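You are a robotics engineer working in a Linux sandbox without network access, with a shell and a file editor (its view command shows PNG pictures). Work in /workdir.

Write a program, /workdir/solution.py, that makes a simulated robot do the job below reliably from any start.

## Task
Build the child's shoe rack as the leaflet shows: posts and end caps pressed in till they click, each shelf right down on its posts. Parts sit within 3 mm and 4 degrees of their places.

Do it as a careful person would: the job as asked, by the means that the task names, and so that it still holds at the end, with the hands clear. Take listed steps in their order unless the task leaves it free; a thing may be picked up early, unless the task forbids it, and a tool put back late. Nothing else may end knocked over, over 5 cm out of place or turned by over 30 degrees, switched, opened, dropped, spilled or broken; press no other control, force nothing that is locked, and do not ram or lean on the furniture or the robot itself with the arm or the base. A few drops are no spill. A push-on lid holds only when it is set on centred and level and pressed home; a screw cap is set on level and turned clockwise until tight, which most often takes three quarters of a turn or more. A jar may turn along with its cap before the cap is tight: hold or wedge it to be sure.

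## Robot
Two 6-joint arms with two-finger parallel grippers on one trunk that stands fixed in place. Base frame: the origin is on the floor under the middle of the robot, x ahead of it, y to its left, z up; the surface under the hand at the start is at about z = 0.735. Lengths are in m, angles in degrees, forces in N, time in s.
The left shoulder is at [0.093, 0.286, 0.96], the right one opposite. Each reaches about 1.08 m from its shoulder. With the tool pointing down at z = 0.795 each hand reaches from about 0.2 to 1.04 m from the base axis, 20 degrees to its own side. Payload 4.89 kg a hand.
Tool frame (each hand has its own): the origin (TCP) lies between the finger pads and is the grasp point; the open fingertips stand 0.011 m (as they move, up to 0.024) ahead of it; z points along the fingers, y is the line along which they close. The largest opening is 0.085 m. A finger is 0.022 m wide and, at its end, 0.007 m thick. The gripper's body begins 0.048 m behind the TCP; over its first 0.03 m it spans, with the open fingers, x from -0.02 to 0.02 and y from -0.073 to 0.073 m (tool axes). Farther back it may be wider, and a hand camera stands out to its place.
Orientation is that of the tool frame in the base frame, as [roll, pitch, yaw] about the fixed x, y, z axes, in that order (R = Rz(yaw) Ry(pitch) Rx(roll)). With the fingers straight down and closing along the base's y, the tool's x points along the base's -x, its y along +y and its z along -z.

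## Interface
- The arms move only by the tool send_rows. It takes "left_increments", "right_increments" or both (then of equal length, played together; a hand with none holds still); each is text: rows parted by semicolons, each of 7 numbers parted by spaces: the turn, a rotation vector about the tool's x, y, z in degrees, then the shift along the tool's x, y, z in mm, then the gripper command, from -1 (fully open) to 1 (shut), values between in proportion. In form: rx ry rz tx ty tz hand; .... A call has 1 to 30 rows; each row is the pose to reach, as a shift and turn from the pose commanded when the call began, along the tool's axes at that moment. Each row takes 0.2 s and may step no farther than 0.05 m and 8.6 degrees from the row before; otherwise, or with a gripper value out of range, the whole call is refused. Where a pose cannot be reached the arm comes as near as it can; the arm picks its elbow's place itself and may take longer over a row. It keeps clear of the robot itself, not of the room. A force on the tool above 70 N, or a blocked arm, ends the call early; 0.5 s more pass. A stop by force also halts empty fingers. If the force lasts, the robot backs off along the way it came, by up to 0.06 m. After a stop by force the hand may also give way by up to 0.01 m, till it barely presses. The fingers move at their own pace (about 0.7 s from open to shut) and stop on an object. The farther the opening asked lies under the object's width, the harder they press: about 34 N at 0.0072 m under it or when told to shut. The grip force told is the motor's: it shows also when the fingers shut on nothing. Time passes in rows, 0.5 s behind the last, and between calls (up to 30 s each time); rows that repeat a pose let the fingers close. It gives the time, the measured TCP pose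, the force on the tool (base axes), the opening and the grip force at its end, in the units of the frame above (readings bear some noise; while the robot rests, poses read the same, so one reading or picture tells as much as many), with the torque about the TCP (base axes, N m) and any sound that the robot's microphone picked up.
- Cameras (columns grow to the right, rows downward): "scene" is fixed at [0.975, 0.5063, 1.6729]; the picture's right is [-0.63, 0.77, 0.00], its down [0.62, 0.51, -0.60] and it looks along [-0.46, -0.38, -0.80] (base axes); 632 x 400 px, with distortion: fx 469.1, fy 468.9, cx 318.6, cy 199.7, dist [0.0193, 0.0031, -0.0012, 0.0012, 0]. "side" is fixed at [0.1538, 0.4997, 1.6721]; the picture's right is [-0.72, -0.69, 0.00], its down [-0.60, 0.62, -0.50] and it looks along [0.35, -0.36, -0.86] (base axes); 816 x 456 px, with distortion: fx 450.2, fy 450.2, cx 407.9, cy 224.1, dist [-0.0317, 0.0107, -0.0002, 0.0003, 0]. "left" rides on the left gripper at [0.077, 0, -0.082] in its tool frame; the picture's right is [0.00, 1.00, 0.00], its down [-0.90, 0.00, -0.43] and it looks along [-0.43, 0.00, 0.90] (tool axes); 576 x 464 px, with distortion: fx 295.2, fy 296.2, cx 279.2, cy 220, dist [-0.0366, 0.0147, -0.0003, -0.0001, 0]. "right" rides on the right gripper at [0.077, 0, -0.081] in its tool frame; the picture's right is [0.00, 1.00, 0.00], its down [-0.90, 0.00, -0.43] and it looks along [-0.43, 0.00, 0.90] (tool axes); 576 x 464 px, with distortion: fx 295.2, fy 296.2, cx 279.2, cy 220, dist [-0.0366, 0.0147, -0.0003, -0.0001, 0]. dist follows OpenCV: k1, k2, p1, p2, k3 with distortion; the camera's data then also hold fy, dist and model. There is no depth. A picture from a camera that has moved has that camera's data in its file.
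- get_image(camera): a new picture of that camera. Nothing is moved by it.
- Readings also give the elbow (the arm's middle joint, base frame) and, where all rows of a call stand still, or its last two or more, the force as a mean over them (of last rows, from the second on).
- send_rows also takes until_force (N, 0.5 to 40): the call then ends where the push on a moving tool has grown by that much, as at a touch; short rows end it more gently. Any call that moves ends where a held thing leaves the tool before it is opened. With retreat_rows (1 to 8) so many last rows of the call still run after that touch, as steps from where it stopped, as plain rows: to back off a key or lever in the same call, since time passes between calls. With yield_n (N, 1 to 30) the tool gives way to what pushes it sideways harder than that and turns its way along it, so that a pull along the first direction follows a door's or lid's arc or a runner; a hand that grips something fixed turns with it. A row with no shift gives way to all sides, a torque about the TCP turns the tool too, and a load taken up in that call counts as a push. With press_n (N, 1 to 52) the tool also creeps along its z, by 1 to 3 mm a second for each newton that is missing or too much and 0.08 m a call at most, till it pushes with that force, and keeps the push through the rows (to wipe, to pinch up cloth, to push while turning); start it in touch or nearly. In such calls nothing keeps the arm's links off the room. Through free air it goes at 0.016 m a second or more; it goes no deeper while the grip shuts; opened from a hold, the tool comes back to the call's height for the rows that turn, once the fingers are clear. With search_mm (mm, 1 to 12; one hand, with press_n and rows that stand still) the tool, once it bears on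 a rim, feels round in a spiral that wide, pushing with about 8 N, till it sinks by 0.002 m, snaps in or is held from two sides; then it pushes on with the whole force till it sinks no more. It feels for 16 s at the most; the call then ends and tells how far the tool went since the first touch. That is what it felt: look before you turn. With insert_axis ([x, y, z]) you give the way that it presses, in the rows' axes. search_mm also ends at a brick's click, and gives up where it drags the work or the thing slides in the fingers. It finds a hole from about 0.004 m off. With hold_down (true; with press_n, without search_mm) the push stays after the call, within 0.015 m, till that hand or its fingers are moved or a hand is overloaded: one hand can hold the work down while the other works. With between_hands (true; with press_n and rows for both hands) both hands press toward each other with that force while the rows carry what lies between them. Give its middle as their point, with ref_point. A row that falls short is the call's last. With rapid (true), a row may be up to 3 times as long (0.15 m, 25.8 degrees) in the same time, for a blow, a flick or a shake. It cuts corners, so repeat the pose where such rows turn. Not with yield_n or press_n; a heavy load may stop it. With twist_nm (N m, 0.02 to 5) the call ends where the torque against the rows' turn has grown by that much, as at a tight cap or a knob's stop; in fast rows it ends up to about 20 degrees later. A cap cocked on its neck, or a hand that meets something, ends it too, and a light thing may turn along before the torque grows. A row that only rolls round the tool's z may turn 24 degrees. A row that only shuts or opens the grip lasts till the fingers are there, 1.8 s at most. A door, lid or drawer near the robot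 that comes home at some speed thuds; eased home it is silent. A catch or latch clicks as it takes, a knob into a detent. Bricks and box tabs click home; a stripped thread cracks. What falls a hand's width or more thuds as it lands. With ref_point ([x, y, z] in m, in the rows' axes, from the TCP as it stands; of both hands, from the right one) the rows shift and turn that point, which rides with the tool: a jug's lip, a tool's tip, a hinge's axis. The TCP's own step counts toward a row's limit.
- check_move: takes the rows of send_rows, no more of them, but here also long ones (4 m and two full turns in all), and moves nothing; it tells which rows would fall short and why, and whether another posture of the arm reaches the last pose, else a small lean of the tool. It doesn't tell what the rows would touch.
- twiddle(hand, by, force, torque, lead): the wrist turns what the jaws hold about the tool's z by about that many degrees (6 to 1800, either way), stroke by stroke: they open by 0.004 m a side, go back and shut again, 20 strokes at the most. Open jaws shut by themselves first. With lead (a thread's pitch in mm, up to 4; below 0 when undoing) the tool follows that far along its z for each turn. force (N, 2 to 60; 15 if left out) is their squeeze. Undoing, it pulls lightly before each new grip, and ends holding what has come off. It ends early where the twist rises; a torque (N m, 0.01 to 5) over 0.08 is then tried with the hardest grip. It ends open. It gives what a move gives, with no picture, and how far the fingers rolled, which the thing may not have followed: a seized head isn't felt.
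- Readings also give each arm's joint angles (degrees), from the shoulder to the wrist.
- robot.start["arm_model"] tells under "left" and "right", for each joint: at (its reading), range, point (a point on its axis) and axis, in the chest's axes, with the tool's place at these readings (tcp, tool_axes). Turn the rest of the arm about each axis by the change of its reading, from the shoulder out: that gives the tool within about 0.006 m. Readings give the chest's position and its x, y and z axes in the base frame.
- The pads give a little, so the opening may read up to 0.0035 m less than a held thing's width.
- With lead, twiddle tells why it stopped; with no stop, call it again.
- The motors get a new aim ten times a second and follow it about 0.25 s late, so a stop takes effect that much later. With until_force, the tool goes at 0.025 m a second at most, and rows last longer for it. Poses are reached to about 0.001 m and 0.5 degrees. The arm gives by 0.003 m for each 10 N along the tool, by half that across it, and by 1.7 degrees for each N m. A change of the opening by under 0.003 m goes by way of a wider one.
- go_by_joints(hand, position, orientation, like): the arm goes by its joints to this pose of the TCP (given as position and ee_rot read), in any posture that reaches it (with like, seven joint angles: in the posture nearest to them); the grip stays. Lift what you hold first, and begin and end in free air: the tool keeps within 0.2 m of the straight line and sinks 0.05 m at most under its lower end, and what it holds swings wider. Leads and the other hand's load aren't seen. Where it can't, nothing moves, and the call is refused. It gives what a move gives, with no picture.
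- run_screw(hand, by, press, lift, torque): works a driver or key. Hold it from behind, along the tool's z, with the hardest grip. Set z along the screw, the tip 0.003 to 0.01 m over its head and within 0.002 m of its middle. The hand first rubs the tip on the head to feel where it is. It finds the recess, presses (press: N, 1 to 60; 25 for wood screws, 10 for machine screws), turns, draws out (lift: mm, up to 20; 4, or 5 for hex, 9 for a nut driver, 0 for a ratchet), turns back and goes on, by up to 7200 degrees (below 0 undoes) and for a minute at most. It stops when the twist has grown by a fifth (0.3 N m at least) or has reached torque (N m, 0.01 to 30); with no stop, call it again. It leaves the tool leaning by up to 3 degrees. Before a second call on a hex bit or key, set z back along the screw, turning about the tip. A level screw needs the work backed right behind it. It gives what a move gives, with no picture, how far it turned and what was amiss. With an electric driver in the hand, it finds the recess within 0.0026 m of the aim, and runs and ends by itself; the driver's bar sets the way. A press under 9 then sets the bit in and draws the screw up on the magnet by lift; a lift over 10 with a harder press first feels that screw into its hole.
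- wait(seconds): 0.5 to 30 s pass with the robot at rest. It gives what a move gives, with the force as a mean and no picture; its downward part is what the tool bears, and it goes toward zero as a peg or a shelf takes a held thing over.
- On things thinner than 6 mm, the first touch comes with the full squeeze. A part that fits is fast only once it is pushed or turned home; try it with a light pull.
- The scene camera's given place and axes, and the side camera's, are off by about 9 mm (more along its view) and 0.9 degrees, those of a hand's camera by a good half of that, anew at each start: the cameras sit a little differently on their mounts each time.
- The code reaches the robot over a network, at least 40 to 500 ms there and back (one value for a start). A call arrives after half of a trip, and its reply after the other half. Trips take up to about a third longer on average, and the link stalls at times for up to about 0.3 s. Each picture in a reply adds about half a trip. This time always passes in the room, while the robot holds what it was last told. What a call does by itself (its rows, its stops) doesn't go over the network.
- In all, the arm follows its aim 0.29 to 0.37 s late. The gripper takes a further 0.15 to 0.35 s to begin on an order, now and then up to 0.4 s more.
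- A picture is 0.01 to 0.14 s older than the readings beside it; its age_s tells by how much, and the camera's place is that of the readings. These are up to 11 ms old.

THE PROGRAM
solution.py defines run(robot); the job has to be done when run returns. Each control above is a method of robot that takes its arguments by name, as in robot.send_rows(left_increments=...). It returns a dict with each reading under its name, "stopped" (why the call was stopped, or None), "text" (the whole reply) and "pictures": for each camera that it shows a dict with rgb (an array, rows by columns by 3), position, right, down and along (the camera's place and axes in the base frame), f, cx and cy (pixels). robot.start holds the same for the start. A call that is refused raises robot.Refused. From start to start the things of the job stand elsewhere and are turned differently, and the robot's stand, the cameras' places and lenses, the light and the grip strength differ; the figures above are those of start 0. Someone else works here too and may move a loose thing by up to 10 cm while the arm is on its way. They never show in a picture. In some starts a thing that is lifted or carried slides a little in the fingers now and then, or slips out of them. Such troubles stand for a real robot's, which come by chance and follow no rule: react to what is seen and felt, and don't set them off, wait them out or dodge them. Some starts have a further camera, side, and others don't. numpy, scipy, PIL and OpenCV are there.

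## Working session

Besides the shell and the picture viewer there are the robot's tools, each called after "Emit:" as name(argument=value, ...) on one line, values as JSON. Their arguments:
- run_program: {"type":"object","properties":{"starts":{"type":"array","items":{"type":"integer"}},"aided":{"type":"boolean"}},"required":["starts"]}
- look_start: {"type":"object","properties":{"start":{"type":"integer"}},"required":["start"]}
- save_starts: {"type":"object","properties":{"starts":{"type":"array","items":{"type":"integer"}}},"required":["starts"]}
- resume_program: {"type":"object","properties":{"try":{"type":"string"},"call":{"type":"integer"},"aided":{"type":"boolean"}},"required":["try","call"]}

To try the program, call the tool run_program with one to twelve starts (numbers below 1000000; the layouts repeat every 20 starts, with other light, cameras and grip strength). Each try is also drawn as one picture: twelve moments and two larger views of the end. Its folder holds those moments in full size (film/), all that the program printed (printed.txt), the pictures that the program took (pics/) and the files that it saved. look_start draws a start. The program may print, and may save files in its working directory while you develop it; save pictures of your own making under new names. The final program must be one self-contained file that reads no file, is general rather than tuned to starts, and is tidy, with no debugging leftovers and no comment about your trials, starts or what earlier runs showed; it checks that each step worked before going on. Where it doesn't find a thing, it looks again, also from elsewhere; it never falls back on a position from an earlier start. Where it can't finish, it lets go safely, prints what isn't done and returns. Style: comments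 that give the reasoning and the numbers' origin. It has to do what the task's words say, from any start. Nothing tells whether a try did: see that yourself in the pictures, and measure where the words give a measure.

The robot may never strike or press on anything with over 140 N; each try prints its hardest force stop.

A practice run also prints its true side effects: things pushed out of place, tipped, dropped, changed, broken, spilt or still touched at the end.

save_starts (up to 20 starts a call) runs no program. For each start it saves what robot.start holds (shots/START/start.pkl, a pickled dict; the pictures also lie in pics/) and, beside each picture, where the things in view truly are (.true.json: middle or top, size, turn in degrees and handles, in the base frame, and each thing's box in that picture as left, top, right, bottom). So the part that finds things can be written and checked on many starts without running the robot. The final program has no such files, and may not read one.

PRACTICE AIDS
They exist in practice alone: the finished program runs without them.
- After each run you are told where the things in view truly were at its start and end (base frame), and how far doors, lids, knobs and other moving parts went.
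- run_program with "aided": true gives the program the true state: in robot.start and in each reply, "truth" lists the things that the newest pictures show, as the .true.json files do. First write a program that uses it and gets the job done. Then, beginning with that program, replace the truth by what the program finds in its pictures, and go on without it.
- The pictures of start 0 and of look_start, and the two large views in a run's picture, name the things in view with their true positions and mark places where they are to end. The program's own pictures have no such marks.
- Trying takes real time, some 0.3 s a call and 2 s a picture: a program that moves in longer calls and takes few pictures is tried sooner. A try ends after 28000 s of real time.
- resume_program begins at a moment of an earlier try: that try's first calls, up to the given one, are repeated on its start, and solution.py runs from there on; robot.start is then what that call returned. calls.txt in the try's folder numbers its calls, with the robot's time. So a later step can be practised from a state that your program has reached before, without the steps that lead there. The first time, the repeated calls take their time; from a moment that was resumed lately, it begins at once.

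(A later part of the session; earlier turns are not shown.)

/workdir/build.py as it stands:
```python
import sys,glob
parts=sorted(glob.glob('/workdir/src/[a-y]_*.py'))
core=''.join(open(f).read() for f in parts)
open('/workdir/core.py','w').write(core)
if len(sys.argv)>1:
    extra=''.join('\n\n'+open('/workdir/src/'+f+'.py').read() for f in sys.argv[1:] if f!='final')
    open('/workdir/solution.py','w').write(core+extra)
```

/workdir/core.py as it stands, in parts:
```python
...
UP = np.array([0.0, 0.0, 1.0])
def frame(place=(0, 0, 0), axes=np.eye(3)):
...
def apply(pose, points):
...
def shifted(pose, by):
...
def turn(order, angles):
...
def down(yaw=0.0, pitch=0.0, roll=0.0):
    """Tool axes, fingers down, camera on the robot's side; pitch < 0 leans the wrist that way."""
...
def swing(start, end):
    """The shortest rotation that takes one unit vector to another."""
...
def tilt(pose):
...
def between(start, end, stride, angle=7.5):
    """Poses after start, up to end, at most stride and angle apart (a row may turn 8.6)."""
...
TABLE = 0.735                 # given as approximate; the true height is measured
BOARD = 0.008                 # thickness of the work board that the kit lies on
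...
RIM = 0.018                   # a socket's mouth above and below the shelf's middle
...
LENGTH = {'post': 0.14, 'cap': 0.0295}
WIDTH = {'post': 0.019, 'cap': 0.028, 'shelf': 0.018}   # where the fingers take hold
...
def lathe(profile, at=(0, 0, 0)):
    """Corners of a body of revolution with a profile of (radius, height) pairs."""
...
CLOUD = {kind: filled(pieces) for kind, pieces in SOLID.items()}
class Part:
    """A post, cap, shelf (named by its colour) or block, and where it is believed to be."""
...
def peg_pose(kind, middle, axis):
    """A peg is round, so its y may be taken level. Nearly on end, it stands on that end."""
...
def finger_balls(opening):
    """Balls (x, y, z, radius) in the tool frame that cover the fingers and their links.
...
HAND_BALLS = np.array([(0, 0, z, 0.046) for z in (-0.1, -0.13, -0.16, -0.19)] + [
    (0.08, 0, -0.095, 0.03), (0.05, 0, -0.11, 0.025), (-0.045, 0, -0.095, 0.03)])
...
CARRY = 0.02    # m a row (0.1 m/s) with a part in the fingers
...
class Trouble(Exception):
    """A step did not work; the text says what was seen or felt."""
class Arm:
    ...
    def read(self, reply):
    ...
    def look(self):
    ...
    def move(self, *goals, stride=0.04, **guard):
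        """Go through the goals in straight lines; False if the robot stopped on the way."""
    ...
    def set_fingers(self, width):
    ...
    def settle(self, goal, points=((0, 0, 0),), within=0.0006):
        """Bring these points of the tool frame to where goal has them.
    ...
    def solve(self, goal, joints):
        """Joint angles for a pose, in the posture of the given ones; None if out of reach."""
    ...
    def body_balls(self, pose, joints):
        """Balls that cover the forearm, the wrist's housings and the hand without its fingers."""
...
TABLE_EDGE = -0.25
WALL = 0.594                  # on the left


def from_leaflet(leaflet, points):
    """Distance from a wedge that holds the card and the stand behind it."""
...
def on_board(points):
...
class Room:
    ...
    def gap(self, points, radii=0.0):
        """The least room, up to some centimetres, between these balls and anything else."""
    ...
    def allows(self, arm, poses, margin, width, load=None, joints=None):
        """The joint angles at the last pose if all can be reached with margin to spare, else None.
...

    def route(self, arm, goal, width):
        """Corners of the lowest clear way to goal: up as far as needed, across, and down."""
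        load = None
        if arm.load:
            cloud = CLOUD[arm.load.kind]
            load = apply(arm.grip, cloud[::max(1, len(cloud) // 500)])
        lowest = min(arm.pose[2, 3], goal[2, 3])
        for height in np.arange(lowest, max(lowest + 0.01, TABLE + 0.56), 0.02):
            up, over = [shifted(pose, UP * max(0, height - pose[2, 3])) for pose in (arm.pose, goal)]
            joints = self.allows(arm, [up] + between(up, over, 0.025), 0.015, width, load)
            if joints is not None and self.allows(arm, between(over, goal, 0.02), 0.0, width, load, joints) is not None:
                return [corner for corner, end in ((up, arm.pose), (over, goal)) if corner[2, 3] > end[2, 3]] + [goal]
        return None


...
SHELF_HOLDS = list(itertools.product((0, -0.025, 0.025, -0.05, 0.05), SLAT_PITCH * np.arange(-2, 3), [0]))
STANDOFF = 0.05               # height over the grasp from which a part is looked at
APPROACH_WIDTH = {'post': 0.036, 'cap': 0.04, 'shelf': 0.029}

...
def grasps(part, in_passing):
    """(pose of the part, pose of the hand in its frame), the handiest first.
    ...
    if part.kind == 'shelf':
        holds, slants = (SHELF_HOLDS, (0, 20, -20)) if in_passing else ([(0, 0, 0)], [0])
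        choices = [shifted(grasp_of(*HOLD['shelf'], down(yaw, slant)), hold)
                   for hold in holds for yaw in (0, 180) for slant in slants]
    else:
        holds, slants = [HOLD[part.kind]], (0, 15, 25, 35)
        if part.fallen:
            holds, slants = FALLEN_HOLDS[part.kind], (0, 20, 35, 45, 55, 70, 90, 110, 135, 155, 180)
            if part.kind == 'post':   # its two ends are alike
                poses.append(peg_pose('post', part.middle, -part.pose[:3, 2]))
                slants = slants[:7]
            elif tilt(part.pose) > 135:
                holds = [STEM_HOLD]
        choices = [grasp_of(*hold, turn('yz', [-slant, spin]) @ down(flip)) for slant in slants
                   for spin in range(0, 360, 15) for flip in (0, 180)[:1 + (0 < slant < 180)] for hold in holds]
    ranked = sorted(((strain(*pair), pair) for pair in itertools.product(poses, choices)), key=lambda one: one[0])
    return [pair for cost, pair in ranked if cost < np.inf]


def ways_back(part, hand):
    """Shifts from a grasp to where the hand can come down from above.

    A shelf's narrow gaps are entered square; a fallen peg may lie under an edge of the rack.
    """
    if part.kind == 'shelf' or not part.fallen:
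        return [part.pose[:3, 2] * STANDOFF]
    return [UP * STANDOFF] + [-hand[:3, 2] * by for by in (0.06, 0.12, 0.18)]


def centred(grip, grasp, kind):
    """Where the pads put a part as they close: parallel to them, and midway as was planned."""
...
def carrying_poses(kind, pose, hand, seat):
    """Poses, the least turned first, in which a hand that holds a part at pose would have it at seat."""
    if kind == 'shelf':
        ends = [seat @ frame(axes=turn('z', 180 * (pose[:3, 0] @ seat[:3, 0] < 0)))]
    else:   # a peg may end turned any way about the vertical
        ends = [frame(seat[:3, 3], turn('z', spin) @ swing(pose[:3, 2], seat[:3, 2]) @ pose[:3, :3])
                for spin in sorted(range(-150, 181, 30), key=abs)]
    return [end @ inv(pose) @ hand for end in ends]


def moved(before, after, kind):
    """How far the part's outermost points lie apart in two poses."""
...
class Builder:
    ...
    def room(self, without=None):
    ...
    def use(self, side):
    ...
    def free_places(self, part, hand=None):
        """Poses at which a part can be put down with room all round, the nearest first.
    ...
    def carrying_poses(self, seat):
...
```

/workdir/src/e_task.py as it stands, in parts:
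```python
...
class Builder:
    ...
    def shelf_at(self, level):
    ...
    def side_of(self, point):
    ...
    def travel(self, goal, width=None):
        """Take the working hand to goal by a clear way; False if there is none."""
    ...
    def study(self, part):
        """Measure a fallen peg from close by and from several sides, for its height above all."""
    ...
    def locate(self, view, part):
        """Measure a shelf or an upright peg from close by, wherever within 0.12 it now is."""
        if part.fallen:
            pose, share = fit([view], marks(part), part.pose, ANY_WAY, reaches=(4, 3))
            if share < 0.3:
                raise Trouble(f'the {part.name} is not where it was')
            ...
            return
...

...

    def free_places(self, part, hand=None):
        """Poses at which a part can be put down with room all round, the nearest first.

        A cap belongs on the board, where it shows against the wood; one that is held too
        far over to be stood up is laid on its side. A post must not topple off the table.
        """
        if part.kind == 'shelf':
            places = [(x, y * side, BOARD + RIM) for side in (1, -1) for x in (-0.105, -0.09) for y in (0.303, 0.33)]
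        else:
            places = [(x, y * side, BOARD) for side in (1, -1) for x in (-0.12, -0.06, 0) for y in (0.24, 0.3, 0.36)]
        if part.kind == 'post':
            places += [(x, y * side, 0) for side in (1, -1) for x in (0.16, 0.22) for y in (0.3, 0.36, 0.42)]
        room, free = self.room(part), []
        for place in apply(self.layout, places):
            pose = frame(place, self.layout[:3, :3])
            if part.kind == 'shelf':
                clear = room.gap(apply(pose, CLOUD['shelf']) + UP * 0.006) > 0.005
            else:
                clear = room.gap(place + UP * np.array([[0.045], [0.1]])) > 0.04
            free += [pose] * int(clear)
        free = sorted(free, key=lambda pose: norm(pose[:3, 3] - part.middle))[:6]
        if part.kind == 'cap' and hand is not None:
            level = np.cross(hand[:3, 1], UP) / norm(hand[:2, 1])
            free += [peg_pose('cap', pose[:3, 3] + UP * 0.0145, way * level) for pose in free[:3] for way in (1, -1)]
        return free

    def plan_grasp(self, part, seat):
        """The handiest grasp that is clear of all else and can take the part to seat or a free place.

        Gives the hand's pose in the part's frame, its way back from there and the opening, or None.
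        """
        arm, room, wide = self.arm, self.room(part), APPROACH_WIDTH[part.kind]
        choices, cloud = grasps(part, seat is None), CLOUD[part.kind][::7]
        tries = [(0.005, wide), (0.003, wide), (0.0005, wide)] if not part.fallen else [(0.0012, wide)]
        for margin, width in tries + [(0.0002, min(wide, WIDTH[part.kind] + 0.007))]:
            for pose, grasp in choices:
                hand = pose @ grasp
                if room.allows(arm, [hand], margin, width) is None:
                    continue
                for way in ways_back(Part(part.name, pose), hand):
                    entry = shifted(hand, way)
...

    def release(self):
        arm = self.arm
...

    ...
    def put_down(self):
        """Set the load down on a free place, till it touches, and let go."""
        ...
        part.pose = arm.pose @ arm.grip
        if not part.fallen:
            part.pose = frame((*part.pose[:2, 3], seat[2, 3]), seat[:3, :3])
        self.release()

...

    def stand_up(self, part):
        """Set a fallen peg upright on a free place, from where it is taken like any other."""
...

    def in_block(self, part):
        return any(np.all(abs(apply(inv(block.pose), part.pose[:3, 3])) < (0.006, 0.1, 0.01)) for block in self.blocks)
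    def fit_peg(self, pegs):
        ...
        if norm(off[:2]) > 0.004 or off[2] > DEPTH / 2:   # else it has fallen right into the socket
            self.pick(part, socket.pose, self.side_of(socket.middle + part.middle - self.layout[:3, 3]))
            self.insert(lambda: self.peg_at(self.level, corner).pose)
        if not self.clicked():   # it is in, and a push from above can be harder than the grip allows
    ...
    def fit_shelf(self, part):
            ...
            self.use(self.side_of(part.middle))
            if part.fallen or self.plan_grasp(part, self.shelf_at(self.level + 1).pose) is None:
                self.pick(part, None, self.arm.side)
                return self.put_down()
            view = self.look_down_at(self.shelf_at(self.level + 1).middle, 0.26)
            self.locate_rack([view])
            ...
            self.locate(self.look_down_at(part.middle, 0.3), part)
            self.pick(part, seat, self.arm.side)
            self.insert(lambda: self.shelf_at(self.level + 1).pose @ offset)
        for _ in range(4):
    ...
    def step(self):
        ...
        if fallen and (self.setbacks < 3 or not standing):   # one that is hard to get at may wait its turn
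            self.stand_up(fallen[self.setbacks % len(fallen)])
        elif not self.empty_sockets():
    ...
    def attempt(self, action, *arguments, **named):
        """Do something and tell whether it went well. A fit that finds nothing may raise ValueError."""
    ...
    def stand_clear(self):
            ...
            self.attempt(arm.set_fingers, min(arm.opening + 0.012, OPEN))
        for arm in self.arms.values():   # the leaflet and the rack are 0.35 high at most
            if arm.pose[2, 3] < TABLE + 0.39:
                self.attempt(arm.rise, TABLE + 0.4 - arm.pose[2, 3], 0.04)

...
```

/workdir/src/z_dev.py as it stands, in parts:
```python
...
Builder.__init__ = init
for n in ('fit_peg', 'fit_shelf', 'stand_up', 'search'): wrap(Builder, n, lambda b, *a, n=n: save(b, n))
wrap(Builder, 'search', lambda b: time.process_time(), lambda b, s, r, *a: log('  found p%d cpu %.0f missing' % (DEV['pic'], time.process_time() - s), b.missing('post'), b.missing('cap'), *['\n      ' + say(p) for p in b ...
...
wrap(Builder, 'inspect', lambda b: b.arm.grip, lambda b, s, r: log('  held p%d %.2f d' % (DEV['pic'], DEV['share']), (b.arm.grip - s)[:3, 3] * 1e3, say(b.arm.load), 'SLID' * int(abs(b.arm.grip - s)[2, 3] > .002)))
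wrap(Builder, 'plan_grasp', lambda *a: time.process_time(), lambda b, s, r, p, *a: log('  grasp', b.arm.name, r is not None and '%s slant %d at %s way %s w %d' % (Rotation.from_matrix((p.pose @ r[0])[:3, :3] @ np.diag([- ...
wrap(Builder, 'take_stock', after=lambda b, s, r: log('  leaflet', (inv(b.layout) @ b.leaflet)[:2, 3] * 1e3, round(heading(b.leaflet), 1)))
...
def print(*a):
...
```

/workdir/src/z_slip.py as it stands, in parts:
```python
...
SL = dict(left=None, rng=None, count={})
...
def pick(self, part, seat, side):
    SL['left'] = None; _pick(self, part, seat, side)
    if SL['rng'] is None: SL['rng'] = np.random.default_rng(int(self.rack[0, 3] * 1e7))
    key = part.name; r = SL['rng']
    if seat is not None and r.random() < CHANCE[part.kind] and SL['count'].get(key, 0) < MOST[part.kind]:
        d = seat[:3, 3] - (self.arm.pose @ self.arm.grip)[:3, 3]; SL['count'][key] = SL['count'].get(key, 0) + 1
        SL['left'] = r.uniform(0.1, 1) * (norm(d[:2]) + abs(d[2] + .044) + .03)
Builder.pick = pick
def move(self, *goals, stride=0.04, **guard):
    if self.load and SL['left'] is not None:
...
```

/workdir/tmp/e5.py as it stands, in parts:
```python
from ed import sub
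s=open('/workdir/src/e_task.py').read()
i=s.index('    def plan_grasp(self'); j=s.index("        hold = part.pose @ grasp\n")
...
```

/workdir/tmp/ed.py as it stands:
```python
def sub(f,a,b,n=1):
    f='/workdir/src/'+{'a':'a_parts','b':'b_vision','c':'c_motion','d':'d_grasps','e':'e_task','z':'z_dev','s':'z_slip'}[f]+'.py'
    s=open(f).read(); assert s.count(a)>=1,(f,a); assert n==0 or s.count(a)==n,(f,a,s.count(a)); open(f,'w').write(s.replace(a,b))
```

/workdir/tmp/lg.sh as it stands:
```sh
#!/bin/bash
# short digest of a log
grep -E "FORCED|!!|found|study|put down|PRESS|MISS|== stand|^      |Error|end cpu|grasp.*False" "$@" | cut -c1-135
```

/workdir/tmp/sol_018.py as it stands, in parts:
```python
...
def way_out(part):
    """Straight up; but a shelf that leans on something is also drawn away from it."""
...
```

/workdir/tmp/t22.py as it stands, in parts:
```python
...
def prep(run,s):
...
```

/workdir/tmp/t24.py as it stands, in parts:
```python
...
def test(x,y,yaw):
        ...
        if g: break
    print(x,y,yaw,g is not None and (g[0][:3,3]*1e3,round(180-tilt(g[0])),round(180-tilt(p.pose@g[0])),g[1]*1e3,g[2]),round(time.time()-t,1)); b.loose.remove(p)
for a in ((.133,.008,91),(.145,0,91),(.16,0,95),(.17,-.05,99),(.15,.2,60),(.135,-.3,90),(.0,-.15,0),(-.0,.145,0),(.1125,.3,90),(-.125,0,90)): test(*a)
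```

```bash
cd /workdir && python3 build.py z_dev && cat > tmp/t25.py <<'EOF'
sys.argv=['x']; exec(open('tmp/t22.py').read())
import collections
b=prep('020_start14','s302'); b.loose=[p for p in b.loose if not p.fallen]
print(b.fitted,[ (p.name,apply(inv(b.layout),p.middle)*1e3) for p in b.loose], inv(b.layout)@b.rack)
def test(x,y,yaw):
  z=.0095+BOARD*on_board(np.array([x,y]))
  p=Part('post',peg_pose('post',apply(b.layout,(x,y,z)),turn('yz',[90,yaw])[:,2]))
  b.loose.append(p); print('---',x,y,yaw, 'gap of post',b.room(p).gap(apply(p.pose,CLOUD['post'])+UP*.003))
  for side in (1,-1):
    b.use(side); R=b.room(p); arm=b.arm; C=collections.Counter(); best=[]; F=finger_balls(.026)
    for pose,g in grasps(p,True):
      hand=pose@g; gf=R.gap(apply(hand,F[:,:3]),F[:,3]); gh=R.gap(apply(hand,HAND_BALLS[:,:3]),HAND_BALLS[:,3])
      best.append((min(gf,gh),gf,gh,hand[:3,2],hand[:3,1]))
      if gf<0: C['fingers']+=1
      elif gh<0: C['hand']+=1
      else:
        q=arm.solve(hand,arm.joints)
        if q is None: C['ik']+=1; continue
        B=arm.body_balls(hand,q); gb=np.array([R.gap(x[None,:3],x[3]) for x in B]); C['body%d'%gb.argmin() if gb.min()<0 else 'ok']+=1
    print(side,dict(C), [np.array(v) for v in max(best,key=lambda x:x[0])])
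  b.loose.remove(p)
for a in ((.145,0,91),(.17,-.05,99),(.0,-.15,0),(-.0,.145,0),(.1125,.3,90),(-.125,0,90)): test(*a)
EOF
np=1 tmp/r tmp/t25.py
```

```text
leaflet [ 0.19 -0.07] 9.938288732852762
{(0, 1), (0, 2), (0, 3), (0, 0)} [('red', array([-106.09, -303.37,   27.86])), ('post', array([ 73.  , 361.75,  82.84])), ('post', array([  72.9 , -363.53,   80.9 ])), ('post', array([  72.56, -311.14,   81.74])), ('cap', array([-193.79,  109.43,   22.75])), ('cap', array([-175.68,   28.77,   22.75])), ('cap', array([-175.71,  -30.25,   22.75])), ('cap', array([-160.05, -128.03,   22.75]))] [[ 1.    0.01  0.   -0.  ]
 [-0.01  1.    0.   -0.  ]
 [ 0.    0.    1.    0.03]
 [ 0.    0.    0.    1.  ]]
--- 0.145 0 91 gap of post 0.0030000000000000027
1 {'fingers': 1202, 'hand': 22, 'ok': 32, 'body8': 2, 'ik': 2} [array(0.), array(0.), array(0.), array([-0.,  0., -1.]), array([1.  , 0.02, 0.  ])]
-1 {'fingers': 1202, 'hand': 22, 'body8': 2, 'ok': 30, 'body6': 4} [array(0.), array(0.), array(0.), array([-0.,  0., -1.]), array([1.  , 0.02, 0.  ])]
--- 0.17 -0.05 99 gap of post 0.0030000000000000027
1 {'fingers': 1234, 'ok': 8, 'hand': 18} [array(0.), array(0.), array(0.03), array([-0.,  0., -1.]), array([0.99, 0.16, 0.  ])]
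-1 {'fingers': 1234, 'ok': 8, 'hand': 18} [array(0.), array(0.), array(0.03), array([-0.,  0., -1.]), array([0.99, 0.16, 0.  ])]
--- 0.0 -0.15 0 gap of post 0.0030000000000000096
1 {'fingers': 1254, 'ok': 5, 'ik': 1} [array(0.), array(0.), array(0.02), array([ 0.  ,  0.26, -0.97]), array([-0.  ,  0.97,  0.26])]
-1 {'fingers': 1254, 'ok': 4, 'ik': 2} [array(0.), array(0.), array(0.02), array([ 0.  ,  0.26, -0.97]), array([-0.  ,  0.97,  0.26])]
--- -0.0 0.145 0 gap of post 0.0030000000000000096
1 {'fingers': 1240, 'ok': 10, 'ik': 10} [array(0.), array(0.), array(0.02), array([ 0.  , -0.26, -0.97]), array([ 0.  ,  0.97, -0.26])]
-1 {'fingers': 1240, 'ik': 7, 'ok': 13} [array(0.), array(0.), array(0.02), array([ 0.  , -0.26, -0.97]), array([ 0.  ,  0.97, -0.26])]
--- 0.1125 0.3 90 gap of post 0.0030000000000000096
1 {'fingers': 1240, 'ok': 8, 'ik': 10, 'hand': 2} [array(0.), array(0.), array(0.06), array([-0.71,  0.  , -0.71]), array([-0.71,  0.  ,  0.71])]
-1 {'fingers': 1240, 'ik': 18, 'hand': 2} [array(0.), array(0.), array(0.06), array([-0.71,  0.  , -0.71]), array([-0.71,  0.  ,  0.71])]
--- -0.125 0 90 gap of post 0.0030000000000000096
1 {'fingers': 1236, 'ok': 24} [array(0.), array(0.), array(0.02), array([ 0.26,  0.  , -0.97]), array([ 0.97, -0.  ,  0.26])]
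-1 {'fingers': 1236, 'ok': 24} [array(0.), array(0.), array(0.02), array([ 0.26,  0.  , -0.97]), array([ 0.97, -0.  ,  0.26])]
```

```bash
cd /workdir && cat > tmp/t26.py <<'EOF'
sys.argv=['x']; exec(open('tmp/t22.py').read())
np.set_printoptions(precision=4)
import collections
b=prep('020_start14','s302'); b.loose=[p for p in b.loose if not p.fallen]
def test(x,y,yaw):
  z=.0095+BOARD*on_board(np.array([x,y]))
  part=p=Part('post',peg_pose('post',apply(b.layout,(x,y,z)),turn('yz',[90,yaw])[:,2]))
  b.loose.append(p); print('---',x,y,yaw); cloud=CLOUD['post'][::7]
  for side in (1,-1):
    b.use(side); room=b.room(p); arm=b.arm; C=collections.Counter(); width=.026; margin=.0002
    for pose,grasp in grasps(p,True):
        hand=pose@grasp
        if room.allows(arm,[hand],margin,width) is None: continue
        r=[]
        for way in ways_back(Part(part.name, pose), hand):
            entry = shifted(hand, way)
            path = between(hand, entry, 0.015) + between(entry, shifted(entry, UP * 0.2), 0.03)
            joints = room.allows(arm, path[:-2], margin, width)
            if joints is None: r.append('path'); continue
            g=[room.gap(apply(step @ inv(grasp), cloud)) for step in path]
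            if min(g)<.002: r.append('load%d'%np.argmin(g)); continue
            ok=any(room.allows(arm, [end, shifted(end, UP * 0.06)], 0, .036, joints=joints) is not None for place in b.free_places(part, hand) for end in carrying_poses(part.kind, pose, hand, place))
            r.append('ok' if ok else 'end'); break
        C[(round(180-tilt(grasp)),)+tuple(r)]+=1
    print(side,dict(C))
  b.loose.remove(p)
for a in ((.145,0,91),(.17,-.05,99),(.0,-.15,0),(-.0,.145,0),(.1125,.3,90),(-.125,0,90)): test(*a)
EOF
tmp/r tmp/t26.py
```

```text
leaflet [ 0.1894 -0.0673] 9.938288732852762
--- 0.145 0 91
1 {(70, 'path', 'path', 'path', 'path'): 7, (90, 'path', 'path', 'path', 'path'): 24}
-1 {(90, 'path', 'path', 'path', 'path'): 24, (70, 'path', 'path', 'path', 'path'): 4}
--- 0.17 -0.05 99
1 {(90, 'end'): 4, (70, 'path', 'path', 'path', 'path'): 2}
-1 {(90, 'end'): 4, (70, 'path', 'path', 'path', 'path'): 2}
--- 0.0 -0.15 0
1 {(70, 'path', 'path', 'path', 'path'): 2, (90, 'path', 'path', 'path', 'path'): 1}
-1 {(70, 'path', 'path', 'path', 'path'): 1, (90, 'path', 'path', 'path', 'path'): 2}
--- -0.0 0.145 0
1 {(70, 'path', 'path', 'path', 'path'): 4, (90, 'path', 'path', 'path', 'path'): 6}
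-1 {(70, 'path', 'path', 'path', 'path'): 2, (90, 'path', 'path', 'path', 'path'): 11}
--- 0.1125 0.3 90
1 {(90, 'end'): 2, (90, 'path', 'path', 'path', 'path'): 4}
-1 {}
--- -0.125 0 90
1 {(70, 'path', 'path', 'path', 'path'): 12, (90, 'path', 'path', 'path', 'path'): 12}
-1 {(70, 'path', 'path', 'path', 'path'): 12, (90, 'path', 'path', 'path', 'path'): 12}
```

```bash
cd /workdir && cat > tmp/e6.py <<'EOF'
from ed import sub
# --- greedy way out
sub('c','''    def route(self, arm, goal, width):''','''    def way_out(self, balls, along):
        """Shifts that lead these balls from a narrow place up into the open, or None.

        Each step goes where there is most room; along is one more direction worth trying.
        """
        ways = np.array([UP, along] + [turn('yz', [lean, bearing])[:, 2]
                                       for lean in (25, 50, 80) for bearing in range(0, 360, 45)]) * 0.012
        shifts, needed = [np.zeros(3)], 5
        while balls[:, 2].min() + shifts[-1][2] < TABLE + TALLEST:
            gaps = [self.gap(balls[:, :3] + shifts[-1] + ways[0], balls[:, 3])]
            if gaps[0] < 0.01:
                gaps += [self.gap(balls[:, :3] + shifts[-1] + way, balls[:, 3]) for way in ways[1:]]
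                needed = max(needed, len(shifts) + 1)
            best = np.argmax(np.minimum(gaps, 0.01) + 0.15 * ways[:len(gaps), 2])
            if gaps[best] < min(0.0005 * len(shifts), 0.003) or len(shifts) > 50:
                return None
            shifts.append(shifts[-1] + ways[best])
        return (shifts + [shifts[-1] + UP * STANDOFF])[1:needed]

    def route(self, arm, goal, width):''')
sub('c','''WALL = 0.594                  # on the left
''','''WALL = 0.594                  # on the left
TALLEST = 0.35                # nothing is higher than the finished rack
STANDOFF = 0.05               # height over the grasp from which a part is looked at
''')
sub('d','''STANDOFF = 0.05               # height over the grasp from which a part is looked at
''','')
sub('d','''def ways_back(part, hand):
    """Shifts from a grasp to where the hand can come down from above.

    A shelf's narrow gaps are entered square; a fallen peg may lie under an edge of the rack.
    """
    if part.kind == 'shelf' or not part.fallen:
        return [part.pose[:3, 2] * STANDOFF]
    return [UP * STANDOFF] + [-hand[:3, 2] * by for by in (0.06, 0.12, 0.18)]


''','')
sub('d','''        if not part.fallen:
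            return 3 * lean''','''        if not in_passing:
            return 3 * lean''')
sub('d','''        if part.fallen:
            holds, slants = FALLEN''','''        if in_passing:
            holds, slants = FALLEN''')
sub('d','''            if part.kind == 'post':   # its two ends are alike
''','''            if part.kind == 'post' and part.fallen:   # its two ends are alike
''')
sub('d','''            elif tilt(part.pose) > 135:''','''            elif part.kind == 'cap' and tilt(part.pose) > 135:''')
sub('d','''        ends = [frame(seat[:3, 3], turn('z', spin) @ swing(pose[:3, 2], seat[:3, 2]) @ pose[:3, :3])
                for spin''','''        middle, axes = Part(kind, seat).middle, swing(pose[:3, 2], seat[:3, 2]) @ pose[:3, :3]
        ends = [frame(middle, turn('z', spin) @ axes) @ frame(-UP * LENGTH[kind] / 2)
                for spin''')
s=open('/workdir/src/e_task.py').read()
i=s.index('    def free_places('); j=s.index('    def release(')
s=s[:i]+'''    def free_places(self, part, hand=None):
        """Poses at which a part can be put down with room all round, the nearest first.

        A cap belongs on the board, where it shows against the wood; a post must not topple off the table.
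        With hand given, places follow for a peg that is held too far over to be stood up and is laid down.
        """
        if part.kind == 'shelf':
            places = [(x, y * side, BOARD + RIM) for side in (1, -1) for x in (-0.105, -0.09) for y in (0.303, 0.33)]
        else:
            places = [(x, y * side, BOARD) for side in (1, -1) for x in (-0.12, -0.06, 0) for y in (0.24, 0.3, 0.36)]
        if part.kind == 'post':
            places += [(x, y * side, 0) for side in (1, -1) for x in (0.16, 0.22) for y in (0.3, 0.36, 0.42)]
        room = self.room(part)
        poses = sorted((frame(place, self.layout[:3, :3]) for place in apply(self.layout, places)),
                       key=lambda pose: norm(pose[:3, 3] - part.middle))
        if part.kind == 'shelf':
            return [pose for pose in poses if room.gap(apply(pose, CLOUD['shelf']) + UP * 0.006) > 0.005]
        free = [pose for pose in poses if room.gap(apply(pose, [UP * 0.045, UP * 0.1])) > 0.04]
        if hand is None:
            return free[:6]
        level = np.cross(hand[:3, 1], UP) / norm(hand[:2, 1])
        ring = lathe([(LENGTH[part.kind] / 2 + 0.02, 0.03)])
        roomy = [pose[:3, 3] + UP * WIDTH[part.kind] / 2 for pose in free if room.gap(apply(pose, ring)) > 0.015]
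        return free[:6] + [peg_pose(part.kind, middle, way * level) for middle in roomy[:3] for way in (1, -1)]

    def plan_grasp(self, part, seat):
        """The handiest grasp that is clear of all else and can take the part to seat or a free place.

        Gives the hand's pose in the part's frame, the shifts that lead away from there, and the opening;
        or None. A stray peg may lie in a narrow place. All else is entered square and lifted straight.
        """
        arm, room, wide = self.arm, self.room(part), APPROACH_WIDTH[part.kind]
        choices, stray = grasps(part, seat is None), seat is None and part.kind != 'shelf'
        tries = [(0.0012, wide)] if stray else [(0.005, wide), (0.003, wide), (0.0005, wide)]
        for margin, width in tries + [(0.0002, min(wide, WIDTH[part.kind] + 0.007))]:
            for pose, grasp in choices:
                hand, way = pose @ grasp, [pose[:3, 2] * STANDOFF]
                if room.allows(arm, [hand], margin, width) is None:
                    continue
                lying = hand if stray and (part.kind == 'cap' or width < wide) else None
                if not any(room.allows(arm, [end, shifted(end, UP * 0.06)], 0, wide) is not None
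                           for place in (self.free_places(part, lying) if seat is None else [seat])
                           for end in carrying_poses(part.kind, pose, hand, place)):
                    continue
                if stray:   # it may touch things, and is measured to 0.003: so much is taken off its size
                    balls = np.vstack([finger_balls(width), HAND_BALLS])
                    cloud = apply(pose, CLOUD[part.kind][::7])
                    way = room.way_out(np.vstack([np.c_[apply(hand, balls[:, :3]), balls[:, 3]],
                                                  np.c_[cloud, np.full(len(cloud), -0.003)]]), pose[:3, 2])
                    if way is None:
                        continue
                corners = [hand] + [shifted(hand, shift) for shift in way + [way[-1] + UP * 0.14]]
                path = [step for ends in zip(corners, corners[1:]) for step in between(*ends, 0.02)]
                if room.allows(arm, path, margin, width) is not None:
                    part.pose = pose
                    return grasp, way, width
        return None

    def approach(self, part, seat, plan):
        """Bring the hand before a part; gives the plan that holds once two looks have shown it in one place."""
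        arm = self.arm
        for _ in range(6):
            before, (grasp, way, width) = part.pose, plan
            if not self.travel(shifted(part.pose @ grasp, way[-1]), width):
                raise Trouble(f'there is no clear way to the {part.name}')
            if len(way) > 1:   # a stray peg has just been studied; one more view would tell nothing new
                arm.move(*[shifted(part.pose @ grasp, shift) for shift in way[:1:-1]], until_force=10)
                arm.settle(shifted(part.pose @ grasp, way[1]), within=0.001)
                return plan
            self.locate(arm.look(), part)
            if moved(before, part.pose, part.kind) < 0.004:
                before = part.pose
                arm.settle(shifted(part.pose @ grasp, 0.8 * way[0]), within=0.001)
                self.locate(arm.look(), part)
                if moved(before, part.pose, part.kind) < 0.002:
                    return plan
            plan = self.plan_grasp(part, seat)
            if plan is None:
                break
        raise Trouble(f'the {part.name} has been moved')

    def pick(self, part, seat, side):
        """Grasp and lift a part, by choice with the hand on this side; False if neither has room."""
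        for side in (side, -side):
            self.use(side)
            plan = self.plan_grasp(part, seat)
            if plan:
                break
        else:
            return False
        arm, (grasp, way, _) = self.arm, self.approach(part, seat, plan)
        hold = part.pose @ grasp
        arm.move(*[shifted(hold, shift) for shift in way[:-1][:1]], hold, stride=0.005, until_force=10)
        if arm.pose[2, 3] > hold[2, 3] + 0.003:
            raise Trouble(f'the fingers met something on their way to the {part.name}')
        arm.grip = centred(inv(arm.pose) @ part.pose, grasp, part.kind)
        arm.set_fingers(0)
        width = WIDTH['post' if part.kind == 'cap' and tilt(part.pose) > 135 else part.kind]   # by its stem
        if abs(arm.opening - width) > 0.003:
            raise Trouble(f'the fingers closed to {arm.opening:.3f} on the {part.name}')
        arm.load = part
        arm.move(*[shifted(arm.pose, shift) for shift in (way if len(way) > 1 else [UP * STANDOFF])], stride=CARRY)
        return True

'''+s[j:]
i=s.index('    def stand_up('); j=s.index('    def in_block(')
s=s[:i]+'''    def set_out(self, part):
        """Put a part that can't be taken straight to its seat on a free place, upright if the hold allows."""
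        self.use(self.side_of(part.middle))
        was_fallen = part.fallen
        if part.kind == 'cap' or part.kind == 'post' and was_fallen:
            self.study(part)
        if was_fallen and not part.fallen:
            return
        if not self.pick(part, None, self.arm.side):
            raise Trouble(f'there is no room to grasp the {part.name}')
        self.put_down()

'''+s[j:]
open('/workdir/src/e_task.py','w').write(s)
sub('e','''            self.pick(part, socket.pose, self.side_of(socket.middle + part.middle - self.layout[:3, 3]))
''','''            if not self.pick(part, socket.pose, self.side_of(socket.middle + part.middle - self.layout[:3, 3])):
                return self.set_out(part)
''')
sub('e','''            if part.fallen or self.plan_grasp(part, self.shelf_at(self.level + 1).pose) is None:
                self.pick(part, None, self.arm.side)
                return self.put_down()
''','''            if part.fallen:
                return self.set_out(part)
''')
sub('e','''            self.pick(part, seat, self.arm.side)
''','''            if not self.pick(part, seat, self.arm.side):
                return self.set_out(part)
''')
sub('e','self.stand_up(','self.set_out(')
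sub('e','''        for arm in self.arms.values():   # the leaflet and the rack are 0.35 high at most
            if arm.pose[2, 3] < TABLE + 0.39:
                self.attempt(arm.rise, TABLE + 0.4 - arm.pose[2, 3], 0.04)''','''        for arm in self.arms.values():
            if arm.pose[2, 3] < TABLE + TALLEST + 0.04:
                self.attempt(arm.rise, TABLE + TALLEST + 0.05 - arm.pose[2, 3], 0.04)''')
sub('z',"'stand_up'","'set_out'")
sub('z',"r[1] * 1e3, r[2]","(len(r[1]), r[1][-1] * 1e3), r[2]")
sub('s','''    SL['left'] = None; _pick(self, part, seat, side)
''','''    SL['left'] = None
    if not _pick(self, part, seat, side): return False
''')
sub('s','''+ abs(d[2] + .044) + .03)
''','''+ abs(d[2] + .044) + .03)
    return True
''')
EOF
tmp/r tmp/e6.py; sed -i 's/== stand/== set_out/' tmp/lg.sh; python3 build.py z_dev; sed -i 's/g\[1\]\*1e3/len(g[1]),g[1][-1]*1e3/' tmp/t24.py; tmp/r tmp/t24.py
```

```text
leaflet [ 0.19 -0.07] 9.938288732852762
0.133 0.008 91 (array([-21.73,   5.82, 100.  ]), 90, 15, 5, array([18.13, -2.91, 51.22]), 0.036) 3.1
0.145 0 91 (array([-18.,   0., 120.]), 90, 0, 7, array([31.15,  0.  , 67.55]), 0.036) 3.7
0.16 0 95 (array([-22.5,   0. , 120. ]), 90, 0, 6, array([14.26,  0.  , 64.34]), 0.036) 1.7
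0.17 -0.05 99 (array([-22.5,   0. , 120. ]), 90, 0, 5, array([ 2.16, 10.09, 53.46]), 0.026) 4.0
0.15 0.2 60 impossible
0.135 -0.3 90 (array([-21.73,  -5.82, 120.  ]), 90, 15, 4, array([ 0.,  0., 48.]), 0.036) 1.6
0.0 -0.15 0 (array([-20.42,  -5.47, 107.7 ]), 70, 25, 6, array([ -8.66, -27.65,  56.46]), 0.026) 5.2
-0.0 0.145 0 (array([-20.42,   5.47, 107.7 ]), 70, 25, 6, array([ 4.26, 34.15, 53.3 ]), 0.026) 4.6
0.1125 0.3 90 False 13.0
-0.125 0 90 (array([-20.42,   5.47, 127.7 ]), 70, 25, 7, array([-29.42,  10.09,  72.05]), 0.026) 4.4
```

```bash
cd /workdir && cat > tmp/e7.py <<'EOF'
from ed import sub
sub('e','''                if room.allows(arm, [hand], margin, width) is None:
                    continue
                lying = hand if stray and (part.kind == 'cap' or width < wide) else None
                if not any(room.allows(arm, [end, shifted(end, UP * 0.06)], 0, wide) is not None
''','''                joints = room.allows(arm, [hand], margin, width)
                lying = hand if stray and (part.kind == 'cap' or width < wide) else None
                if joints is None or not any(
                           room.allows(arm, [end, shifted(end, UP * 0.06)], 0, wide, joints=joints) is not None
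''')
EOF
tmp/r tmp/e7.py; python3 build.py z_dev z_slip
```

```text
(no output)
```

Emit:
run_program(starts=[2,4,10,12,14,18], aided=true)

```text
start 2: the program ran to its end; ended at 105 s after 63 calls; force stops 0; side effects: rack mid post0 is still touched; picture: runs/021_start2/film.png
truly, at the start (base frame, m): blue rack shelf middle [0.602, -0.008, 0.761], turned -90.0 degrees; yellow rack shelf middle [0.497, 0.295, 0.761], turned -90.0 degrees; red rack shelf middle [0.504, -0.345, 0.761], turned 93.0 degrees; steel post middle [0.675, 0.355, 0.817], turned -90.0 degrees; steel post middle [0.675, 0.303, 0.817], turned -90.0 degrees; steel post middle [0.675, 0.251, 0.817], turned -90.0 degrees; steel post middle [0.675, 0.199, 0.817], turned -90.0 degrees; steel post middle [0.675, -0.215, 0.817], turned -90.0 degrees; steel post middle [0.675, -0.267, 0.817], turned -90.0 degrees; steel post middle [0.675, -0.319, 0.817], turned -90.0 degrees; steel post middle [0.675, -0.371, 0.817], turned -90.0 degrees; end cap middle [0.405, 0.126, 0.758], turned -62.0 degrees; end cap middle [0.427, 0.022, 0.758], turned -90.0 degrees; end cap middle [0.408, -0.029, 0.758], turned -45.0 degrees; end cap middle [0.399, -0.132, 0.758], turned 82.0 degrees; post block middle [0.675, 0.277, 0.754], turned -90.0 degrees
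truly, at the end (base frame, m): blue rack shelf middle [0.602, -0.008, 0.761], turned -90.0 degrees; yellow rack shelf middle [0.497, 0.295, 0.761], turned -90.0 degrees; red rack shelf middle [0.504, -0.345, 0.761], turned 93.0 degrees; steel post middle [0.675, 0.355, 0.817], turned -90.0 degrees; steel post middle [0.675, 0.303, 0.817], turned -90.0 degrees; steel post middle [0.675, 0.251, 0.817], turned -90.0 degrees; steel post middle [0.675, 0.199, 0.817], turned -90.0 degrees; steel post middle [0.717, -0.128, 0.88], turned -90.0 degrees; steel post middle [0.675, -0.267, 0.817], turned -90.0 degrees; steel post middle [0.675, -0.319, 0.817], turned -90.0 degrees; steel post middle [0.675, -0.371, 0.817], turned -90.0 degrees; end cap middle [0.405, 0.126, 0.758], turned -62.0 degrees; end cap middle [0.427, 0.022, 0.758], turned -90.0 degrees; end cap middle [0.408, -0.029, 0.758], turned -45.0 degrees; end cap middle [0.399, -0.132, 0.758], turned 82.0 degrees; rack leaflet middle [0.882, -0.079, 0.868], turned -97.0 degrees
", line 1671, in g
    try: r = f(self, *a, **k)
             ~^^^^^^^^^^^^^^^
  File "solution.py", line 1461, in insert
    self.locate_rack([self.inspect(3)])
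                      ~~~~~~~~~~~~^^^
  File "solution.py", line 1670, in g
    s = before(self, *a) if before else None; t = time.process_time()
        ~~~~~~^^^^^^^^^^
TypeError: <lambda>() takes 1 positional argument but 2 were given

start 4: the program ran to its end; ended at 111 s after 68 calls; force stops 0; side effects: rack low post3 is still touched; picture: runs/021_start4/film.png
truly, at the start (base frame, m): blue rack shelf middle [0.594, 0.053, 0.761], turned 87.0 degrees; yellow rack shelf middle [0.497, 0.345, 0.761], turned -90.0 degrees; red rack shelf middle [0.497, -0.261, 0.761], turned -90.0 degrees; steel post middle [0.675, 0.405, 0.817], turned -90.0 degrees; steel post middle [0.675, 0.353, 0.817], turned -90.0 degrees; steel post middle [0.675, 0.301, 0.817], turned -90.0 degrees; steel post middle [0.675, 0.249, 0.817], turned -90.0 degrees; steel post middle [0.675, -0.165, 0.817], turned -90.0 degrees; steel post middle [0.675, -0.217, 0.817], turned -90.0 degrees; steel post middle [0.675, -0.269, 0.817], turned -90.0 degrees; steel post middle [0.675, -0.321, 0.817], turned -90.0 degrees; end cap middle [0.416, 0.164, 0.758], turned 168.0 degrees; end cap middle [0.427, 0.072, 0.758], turned -90.0 degrees; end cap middle [0.427, 0.012, 0.758], turned -90.0 degrees; end cap middle [0.427, -0.048, 0.758], turned -90.0 degrees; beige work board middle [0.547, 0.042, 0.739], turned -90.0 degrees
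truly, at the end (base frame, m): blue rack shelf middle [0.594, 0.053, 0.761], turned 87.0 degrees; yellow rack shelf middle [0.497, 0.345, 0.761], turned -90.0 degrees; red rack shelf middle [0.497, -0.261, 0.761], turned -90.0 degrees; steel post middle [0.675, 0.405, 0.817], turned -90.0 degrees; steel post middle [0.675, 0.353, 0.817], turned -90.0 degrees; steel post middle [0.675, 0.301, 0.817], turned -90.0 degrees; steel post middle [0.717, 0.169, 0.877], turned -90.0 degrees; steel post middle [0.675, -0.165, 0.817], turned -90.0 degrees; steel post middle [0.675, -0.217, 0.817], turned -90.0 degrees; steel post middle [0.675, -0.269, 0.817], turned -90.0 degrees; steel post middle [0.675, -0.321, 0.817], turned -90.0 degrees; end cap middle [0.416, 0.164, 0.758], turned 168.0 degrees; end cap middle [0.427, 0.072, 0.758], turned -90.0 degrees; end cap middle [0.427, 0.012, 0.758], turned -90.0 degrees; end cap middle [0.427, -0.048, 0.758], turned -90.0 degrees; post block middle [0.675, 0.327, 0.754], turned -90.0 degrees
", line 1671, in g
    try: r = f(self, *a, **k)
             ~^^^^^^^^^^^^^^^
  File "solution.py", line 1461, in insert
    self.locate_rack([self.inspect(3)])
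                      ~~~~~~~~~~~~^^^
  File "solution.py", line 1670, in g
    s = before(self, *a) if before else None; t = time.process_time()
        ~~~~~~^^^^^^^^^^
TypeError: <lambda>() takes 1 positional argument but 2 were given

start 10: the program ran to its end; ended at 87 s after 50 calls; force stops 0; side effects: rack mid post0 is still touched; picture: runs/021_start10/film.png
truly, at the start (base frame, m): blue rack shelf middle [0.452, -0.004, 0.761], turned -90.0 degrees; yellow rack shelf middle [0.346, 0.299, 0.761], turned -90.0 degrees; red rack shelf middle [0.347, -0.307, 0.761], turned -90.0 degrees; steel post middle [0.524, 0.36, 0.817], turned -90.0 degrees; steel post middle [0.524, 0.308, 0.817], turned -90.0 degrees; steel post middle [0.524, 0.256, 0.817], turned -90.0 degrees; steel post middle [0.524, 0.204, 0.817], turned -90.0 degrees; steel post middle [0.525, -0.21, 0.817], turned -90.0 degrees; steel post middle [0.525, -0.262, 0.817], turned -90.0 degrees; steel post middle [0.525, -0.314, 0.817], turned -90.0 degrees; steel post middle [0.525, -0.366, 0.817], turned -90.0 degrees; end cap middle [0.253, 0.116, 0.758], turned -169.0 degrees; end cap middle [0.255, 0.032, 0.758], turned 33.0 degrees; end cap middle [0.277, -0.034, 0.758], turned -90.0 degrees; end cap middle [0.253, -0.13, 0.758], turned -77.0 degrees; post block middle [0.525, -0.288, 0.754], turned -90.0 degrees
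truly, at the end (base frame, m): blue rack shelf middle [0.452, -0.004, 0.761], turned -90.0 degrees; yellow rack shelf middle [0.346, 0.299, 0.761], turned -90.0 degrees; red rack shelf middle [0.347, -0.307, 0.761], turned -90.0 degrees; steel post middle [0.524, 0.36, 0.817], turned -90.0 degrees; steel post middle [0.524, 0.308, 0.817], turned -90.0 degrees; steel post middle [0.524, 0.256, 0.817], turned -90.0 degrees; steel post middle [0.524, 0.204, 0.817], turned -90.0 degrees; steel post middle [0.569, -0.123, 0.877], turned -90.0 degrees; steel post middle [0.525, -0.262, 0.817], turned -90.0 degrees; steel post middle [0.525, -0.314, 0.817], turned -90.0 degrees; steel post middle [0.525, -0.366, 0.817], turned -90.0 degrees; end cap middle [0.253, 0.116, 0.758], turned -169.0 degrees; end cap middle [0.255, 0.032, 0.758], turned 33.0 degrees; end cap middle [0.277, -0.034, 0.758], turned -90.0 degrees; end cap middle [0.253, -0.13, 0.758], turned -77.0 degrees; post block middle [0.525, -0.288, 0.754], turned -90.0 degrees
", line 1671, in g
    try: r = f(self, *a, **k)
             ~^^^^^^^^^^^^^^^
  File "solution.py", line 1461, in insert
    self.locate_rack([self.inspect(3)])
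                      ~~~~~~~~~~~~^^^
  File "solution.py", line 1670, in g
    s = before(self, *a) if before else None; t = time.process_time()
        ~~~~~~^^^^^^^^^^
TypeError: <lambda>() takes 1 positional argument but 2 were given

start 12: the program ran to its end; ended at 93 s after 50 calls; force stops 0; side effects: rack mid post0 is still touched; picture: runs/021_start12/film.png
truly, at the start (base frame, m): blue rack shelf middle [0.552, -0.008, 0.761], turned -90.0 degrees; yellow rack shelf middle [0.447, 0.295, 0.761], turned -90.0 degrees; red rack shelf middle [0.447, -0.311, 0.761], turned -90.0 degrees; steel post middle [0.625, 0.355, 0.817], turned -90.0 degrees; steel post middle [0.625, 0.303, 0.817], turned -90.0 degrees; steel post middle [0.625, 0.251, 0.817], turned -90.0 degrees; steel post middle [0.625, 0.199, 0.817], turned -90.0 degrees; steel post middle [0.625, -0.215, 0.817], turned -90.0 degrees; steel post middle [0.625, -0.267, 0.817], turned -90.0 degrees; steel post middle [0.625, -0.319, 0.817], turned -90.0 degrees; steel post middle [0.625, -0.371, 0.817], turned -90.0 degrees; end cap middle [0.383, 0.126, 0.758], turned 146.0 degrees; end cap middle [0.377, 0.022, 0.758], turned -90.0 degrees; end cap middle [0.377, -0.038, 0.758], turned -90.0 degrees; end cap middle [0.377, -0.098, 0.758], turned -90.0 degrees; post block middle [0.625, -0.293, 0.754], turned -90.0 degrees
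truly, at the end (base frame, m): blue rack shelf middle [0.552, -0.008, 0.761], turned -90.0 degrees; yellow rack shelf middle [0.447, 0.295, 0.761], turned -90.0 degrees; red rack shelf middle [0.447, -0.311, 0.761], turned -90.0 degrees; steel post middle [0.625, 0.355, 0.817], turned -90.0 degrees; steel post middle [0.625, 0.303, 0.817], turned -90.0 degrees; steel post middle [0.625, 0.251, 0.817], turned -90.0 degrees; steel post middle [0.625, 0.199, 0.817], turned -90.0 degrees; steel post middle [0.667, -0.128, 0.879], turned -90.0 degrees; steel post middle [0.625, -0.267, 0.817], turned -90.0 degrees; steel post middle [0.625, -0.319, 0.817], turned -90.0 degrees; steel post middle [0.625, -0.371, 0.817], turned -90.0 degrees; end cap middle [0.383, 0.126, 0.758], turned 146.0 degrees; end cap middle [0.377, 0.022, 0.758], turned -90.0 degrees; end cap middle [0.377, -0.038, 0.758], turned -90.0 degrees; end cap middle [0.377, -0.098, 0.758], turned -90.0 degrees; rack leaflet middle [0.843, -0.021, 0.868], turned -89.0 degrees
", line 1671, in g
    try: r = f(self, *a, **k)
             ~^^^^^^^^^^^^^^^
  File "solution.py", line 1461, in insert
    self.locate_rack([self.inspect(3)])
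                      ~~~~~~~~~~~~^^^
  File "solution.py", line 1670, in g
    s = before(self, *a) if before else None; t = time.process_time()
        ~~~~~~^^^^^^^^^^
TypeError: <lambda>() takes 1 positional argument but 2 were given

start 14: the program ran to its end; ended at 86 s after 50 calls; force stops 0; side effects: rack mid post0 is still touched; picture: runs/021_start14/film.png
truly, at the start (base frame, m): blue rack shelf middle [0.607, 0.047, 0.761], turned -89.0 degrees; yellow rack shelf middle [0.497, 0.348, 0.761], turned -89.0 degrees; red rack shelf middle [0.506, -0.257, 0.761], turned -89.0 degrees; steel post middle [0.674, 0.411, 0.817], turned -89.0 degrees; steel post middle [0.675, 0.359, 0.817], turned -89.0 degrees; steel post middle [0.676, 0.307, 0.817], turned -89.0 degrees; steel post middle [0.677, 0.255, 0.817], turned -89.0 degrees; steel post middle [0.683, -0.159, 0.817], turned -89.0 degrees; steel post middle [0.684, -0.211, 0.817], turned -89.0 degrees; steel post middle [0.684, -0.263, 0.817], turned -89.0 degrees; steel post middle [0.685, -0.315, 0.817], turned -89.0 degrees; end cap middle [0.412, 0.154, 0.758], turned 1.0 degrees; end cap middle [0.431, 0.074, 0.758], turned -89.0 degrees; end cap middle [0.432, 0.014, 0.758], turned -89.0 degrees; end cap middle [0.45, -0.082, 0.758], turned -146.0 degrees; post block middle [0.675, 0.333, 0.754], turned -89.0 degrees
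truly, at the end (base frame, m): blue rack shelf middle [0.607, 0.047, 0.761], turned -89.0 degrees; yellow rack shelf middle [0.497, 0.348, 0.761], turned -89.0 degrees; red rack shelf middle [0.506, -0.257, 0.761], turned -89.0 degrees; steel post middle [0.674, 0.411, 0.817], turned -89.0 degrees; steel post middle [0.675, 0.359, 0.817], turned -89.0 degrees; steel post middle [0.676, 0.307, 0.817], turned -89.0 degrees; steel post middle [0.677, 0.255, 0.817], turned -89.0 degrees; steel post middle [0.725, -0.071, 0.878], turned -89.0 degrees; steel post middle [0.684, -0.211, 0.817], turned -89.0 degrees; steel post middle [0.684, -0.263, 0.817], turned -89.0 degrees; steel post middle [0.685, -0.315, 0.817], turned -89.0 degrees; end cap middle [0.412, 0.154, 0.758], turned 1.0 degrees; end cap middle [0.431, 0.074, 0.758], turned -89.0 degrees; end cap middle [0.432, 0.014, 0.758], turned -89.0 degrees; end cap middle [0.45, -0.082, 0.758], turned -146.0 degrees; rack leaflet middle [0.891, 0.0, 0.868], turned -80.0 degrees
", line 1671, in g
    try: r = f(self, *a, **k)
             ~^^^^^^^^^^^^^^^
  File "solution.py", line 1461, in insert
    self.locate_rack([self.inspect(3)])
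                      ~~~~~~~~~~~~^^^
  File "solution.py", line 1670, in g
    s = before(self, *a) if before else None; t = time.process_time()
        ~~~~~~^^^^^^^^^^
TypeError: <lambda>() takes 1 positional argument but 2 were given

start 18: the program ran to its end; ended at 98 s after 50 calls; force stops 0; side effects: rack mid post0 is still touched; picture: runs/021_start18/film.png
truly, at the start (base frame, m): blue rack shelf middle [0.602, -0.008, 0.761], turned -90.0 degrees; yellow rack shelf middle [0.477, 0.334, 0.761], turned 96.0 degrees; red rack shelf middle [0.497, -0.311, 0.761], turned -90.0 degrees; steel post middle [0.675, 0.355, 0.817], turned -90.0 degrees; steel post middle [0.675, 0.303, 0.817], turned -90.0 degrees; steel post middle [0.675, 0.251, 0.817], turned -90.0 degrees; steel post middle [0.675, 0.199, 0.817], turned -90.0 degrees; steel post middle [0.675, -0.215, 0.817], turned -90.0 degrees; steel post middle [0.675, -0.267, 0.817], turned -90.0 degrees; steel post middle [0.675, -0.319, 0.817], turned -90.0 degrees; steel post middle [0.675, -0.371, 0.817], turned -90.0 degrees; end cap middle [0.429, 0.091, 0.758], turned 77.0 degrees; end cap middle [0.441, 0.007, 0.758], turned -118.0 degrees; end cap middle [0.427, -0.038, 0.758], turned -90.0 degrees; end cap middle [0.449, -0.132, 0.758], turned -109.0 degrees; post block middle [0.675, 0.277, 0.754], turned -90.0 degrees
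truly, at the end (base frame, m): blue rack shelf middle [0.602, -0.008, 0.761], turned -90.0 degrees; yellow rack shelf middle [0.477, 0.334, 0.761], turned 96.0 degrees; red rack shelf middle [0.497, -0.311, 0.761], turned -90.0 degrees; steel post middle [0.675, 0.355, 0.817], turned -90.0 degrees; steel post middle [0.675, 0.303, 0.817], turned -90.0 degrees; steel post middle [0.675, 0.251, 0.817], turned -90.0 degrees; steel post middle [0.675, 0.199, 0.817], turned -90.0 degrees; steel post middle [0.717, -0.129, 0.878], turned -90.0 degrees; steel post middle [0.675, -0.267, 0.817], turned -90.0 degrees; steel post middle [0.675, -0.319, 0.817], turned -90.0 degrees; steel post middle [0.675, -0.371, 0.817], turned -90.0 degrees; end cap middle [0.429, 0.091, 0.758], turned 77.0 degrees; end cap middle [0.441, 0.007, 0.758], turned -118.0 degrees; end cap middle [0.427, -0.038, 0.758], turned -90.0 degrees; end cap middle [0.449, -0.132, 0.758], turned -109.0 degrees; post block middle [0.675, -0.293, 0.754], turned -90.0 degrees
", line 1671, in g
    try: r = f(self, *a, **k)
             ~^^^^^^^^^^^^^^^
  File "solution.py", line 1461, in insert
    self.locate_rack([self.inspect(3)])
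                      ~~~~~~~~~~~~^^^
  File "solution.py", line 1670, in g
    s = before(self, *a) if before else None; t = time.process_time()
        ~~~~~~^^^^^^^^^^
TypeError: <lambda>() takes 1 positional argument but 2 were given
```

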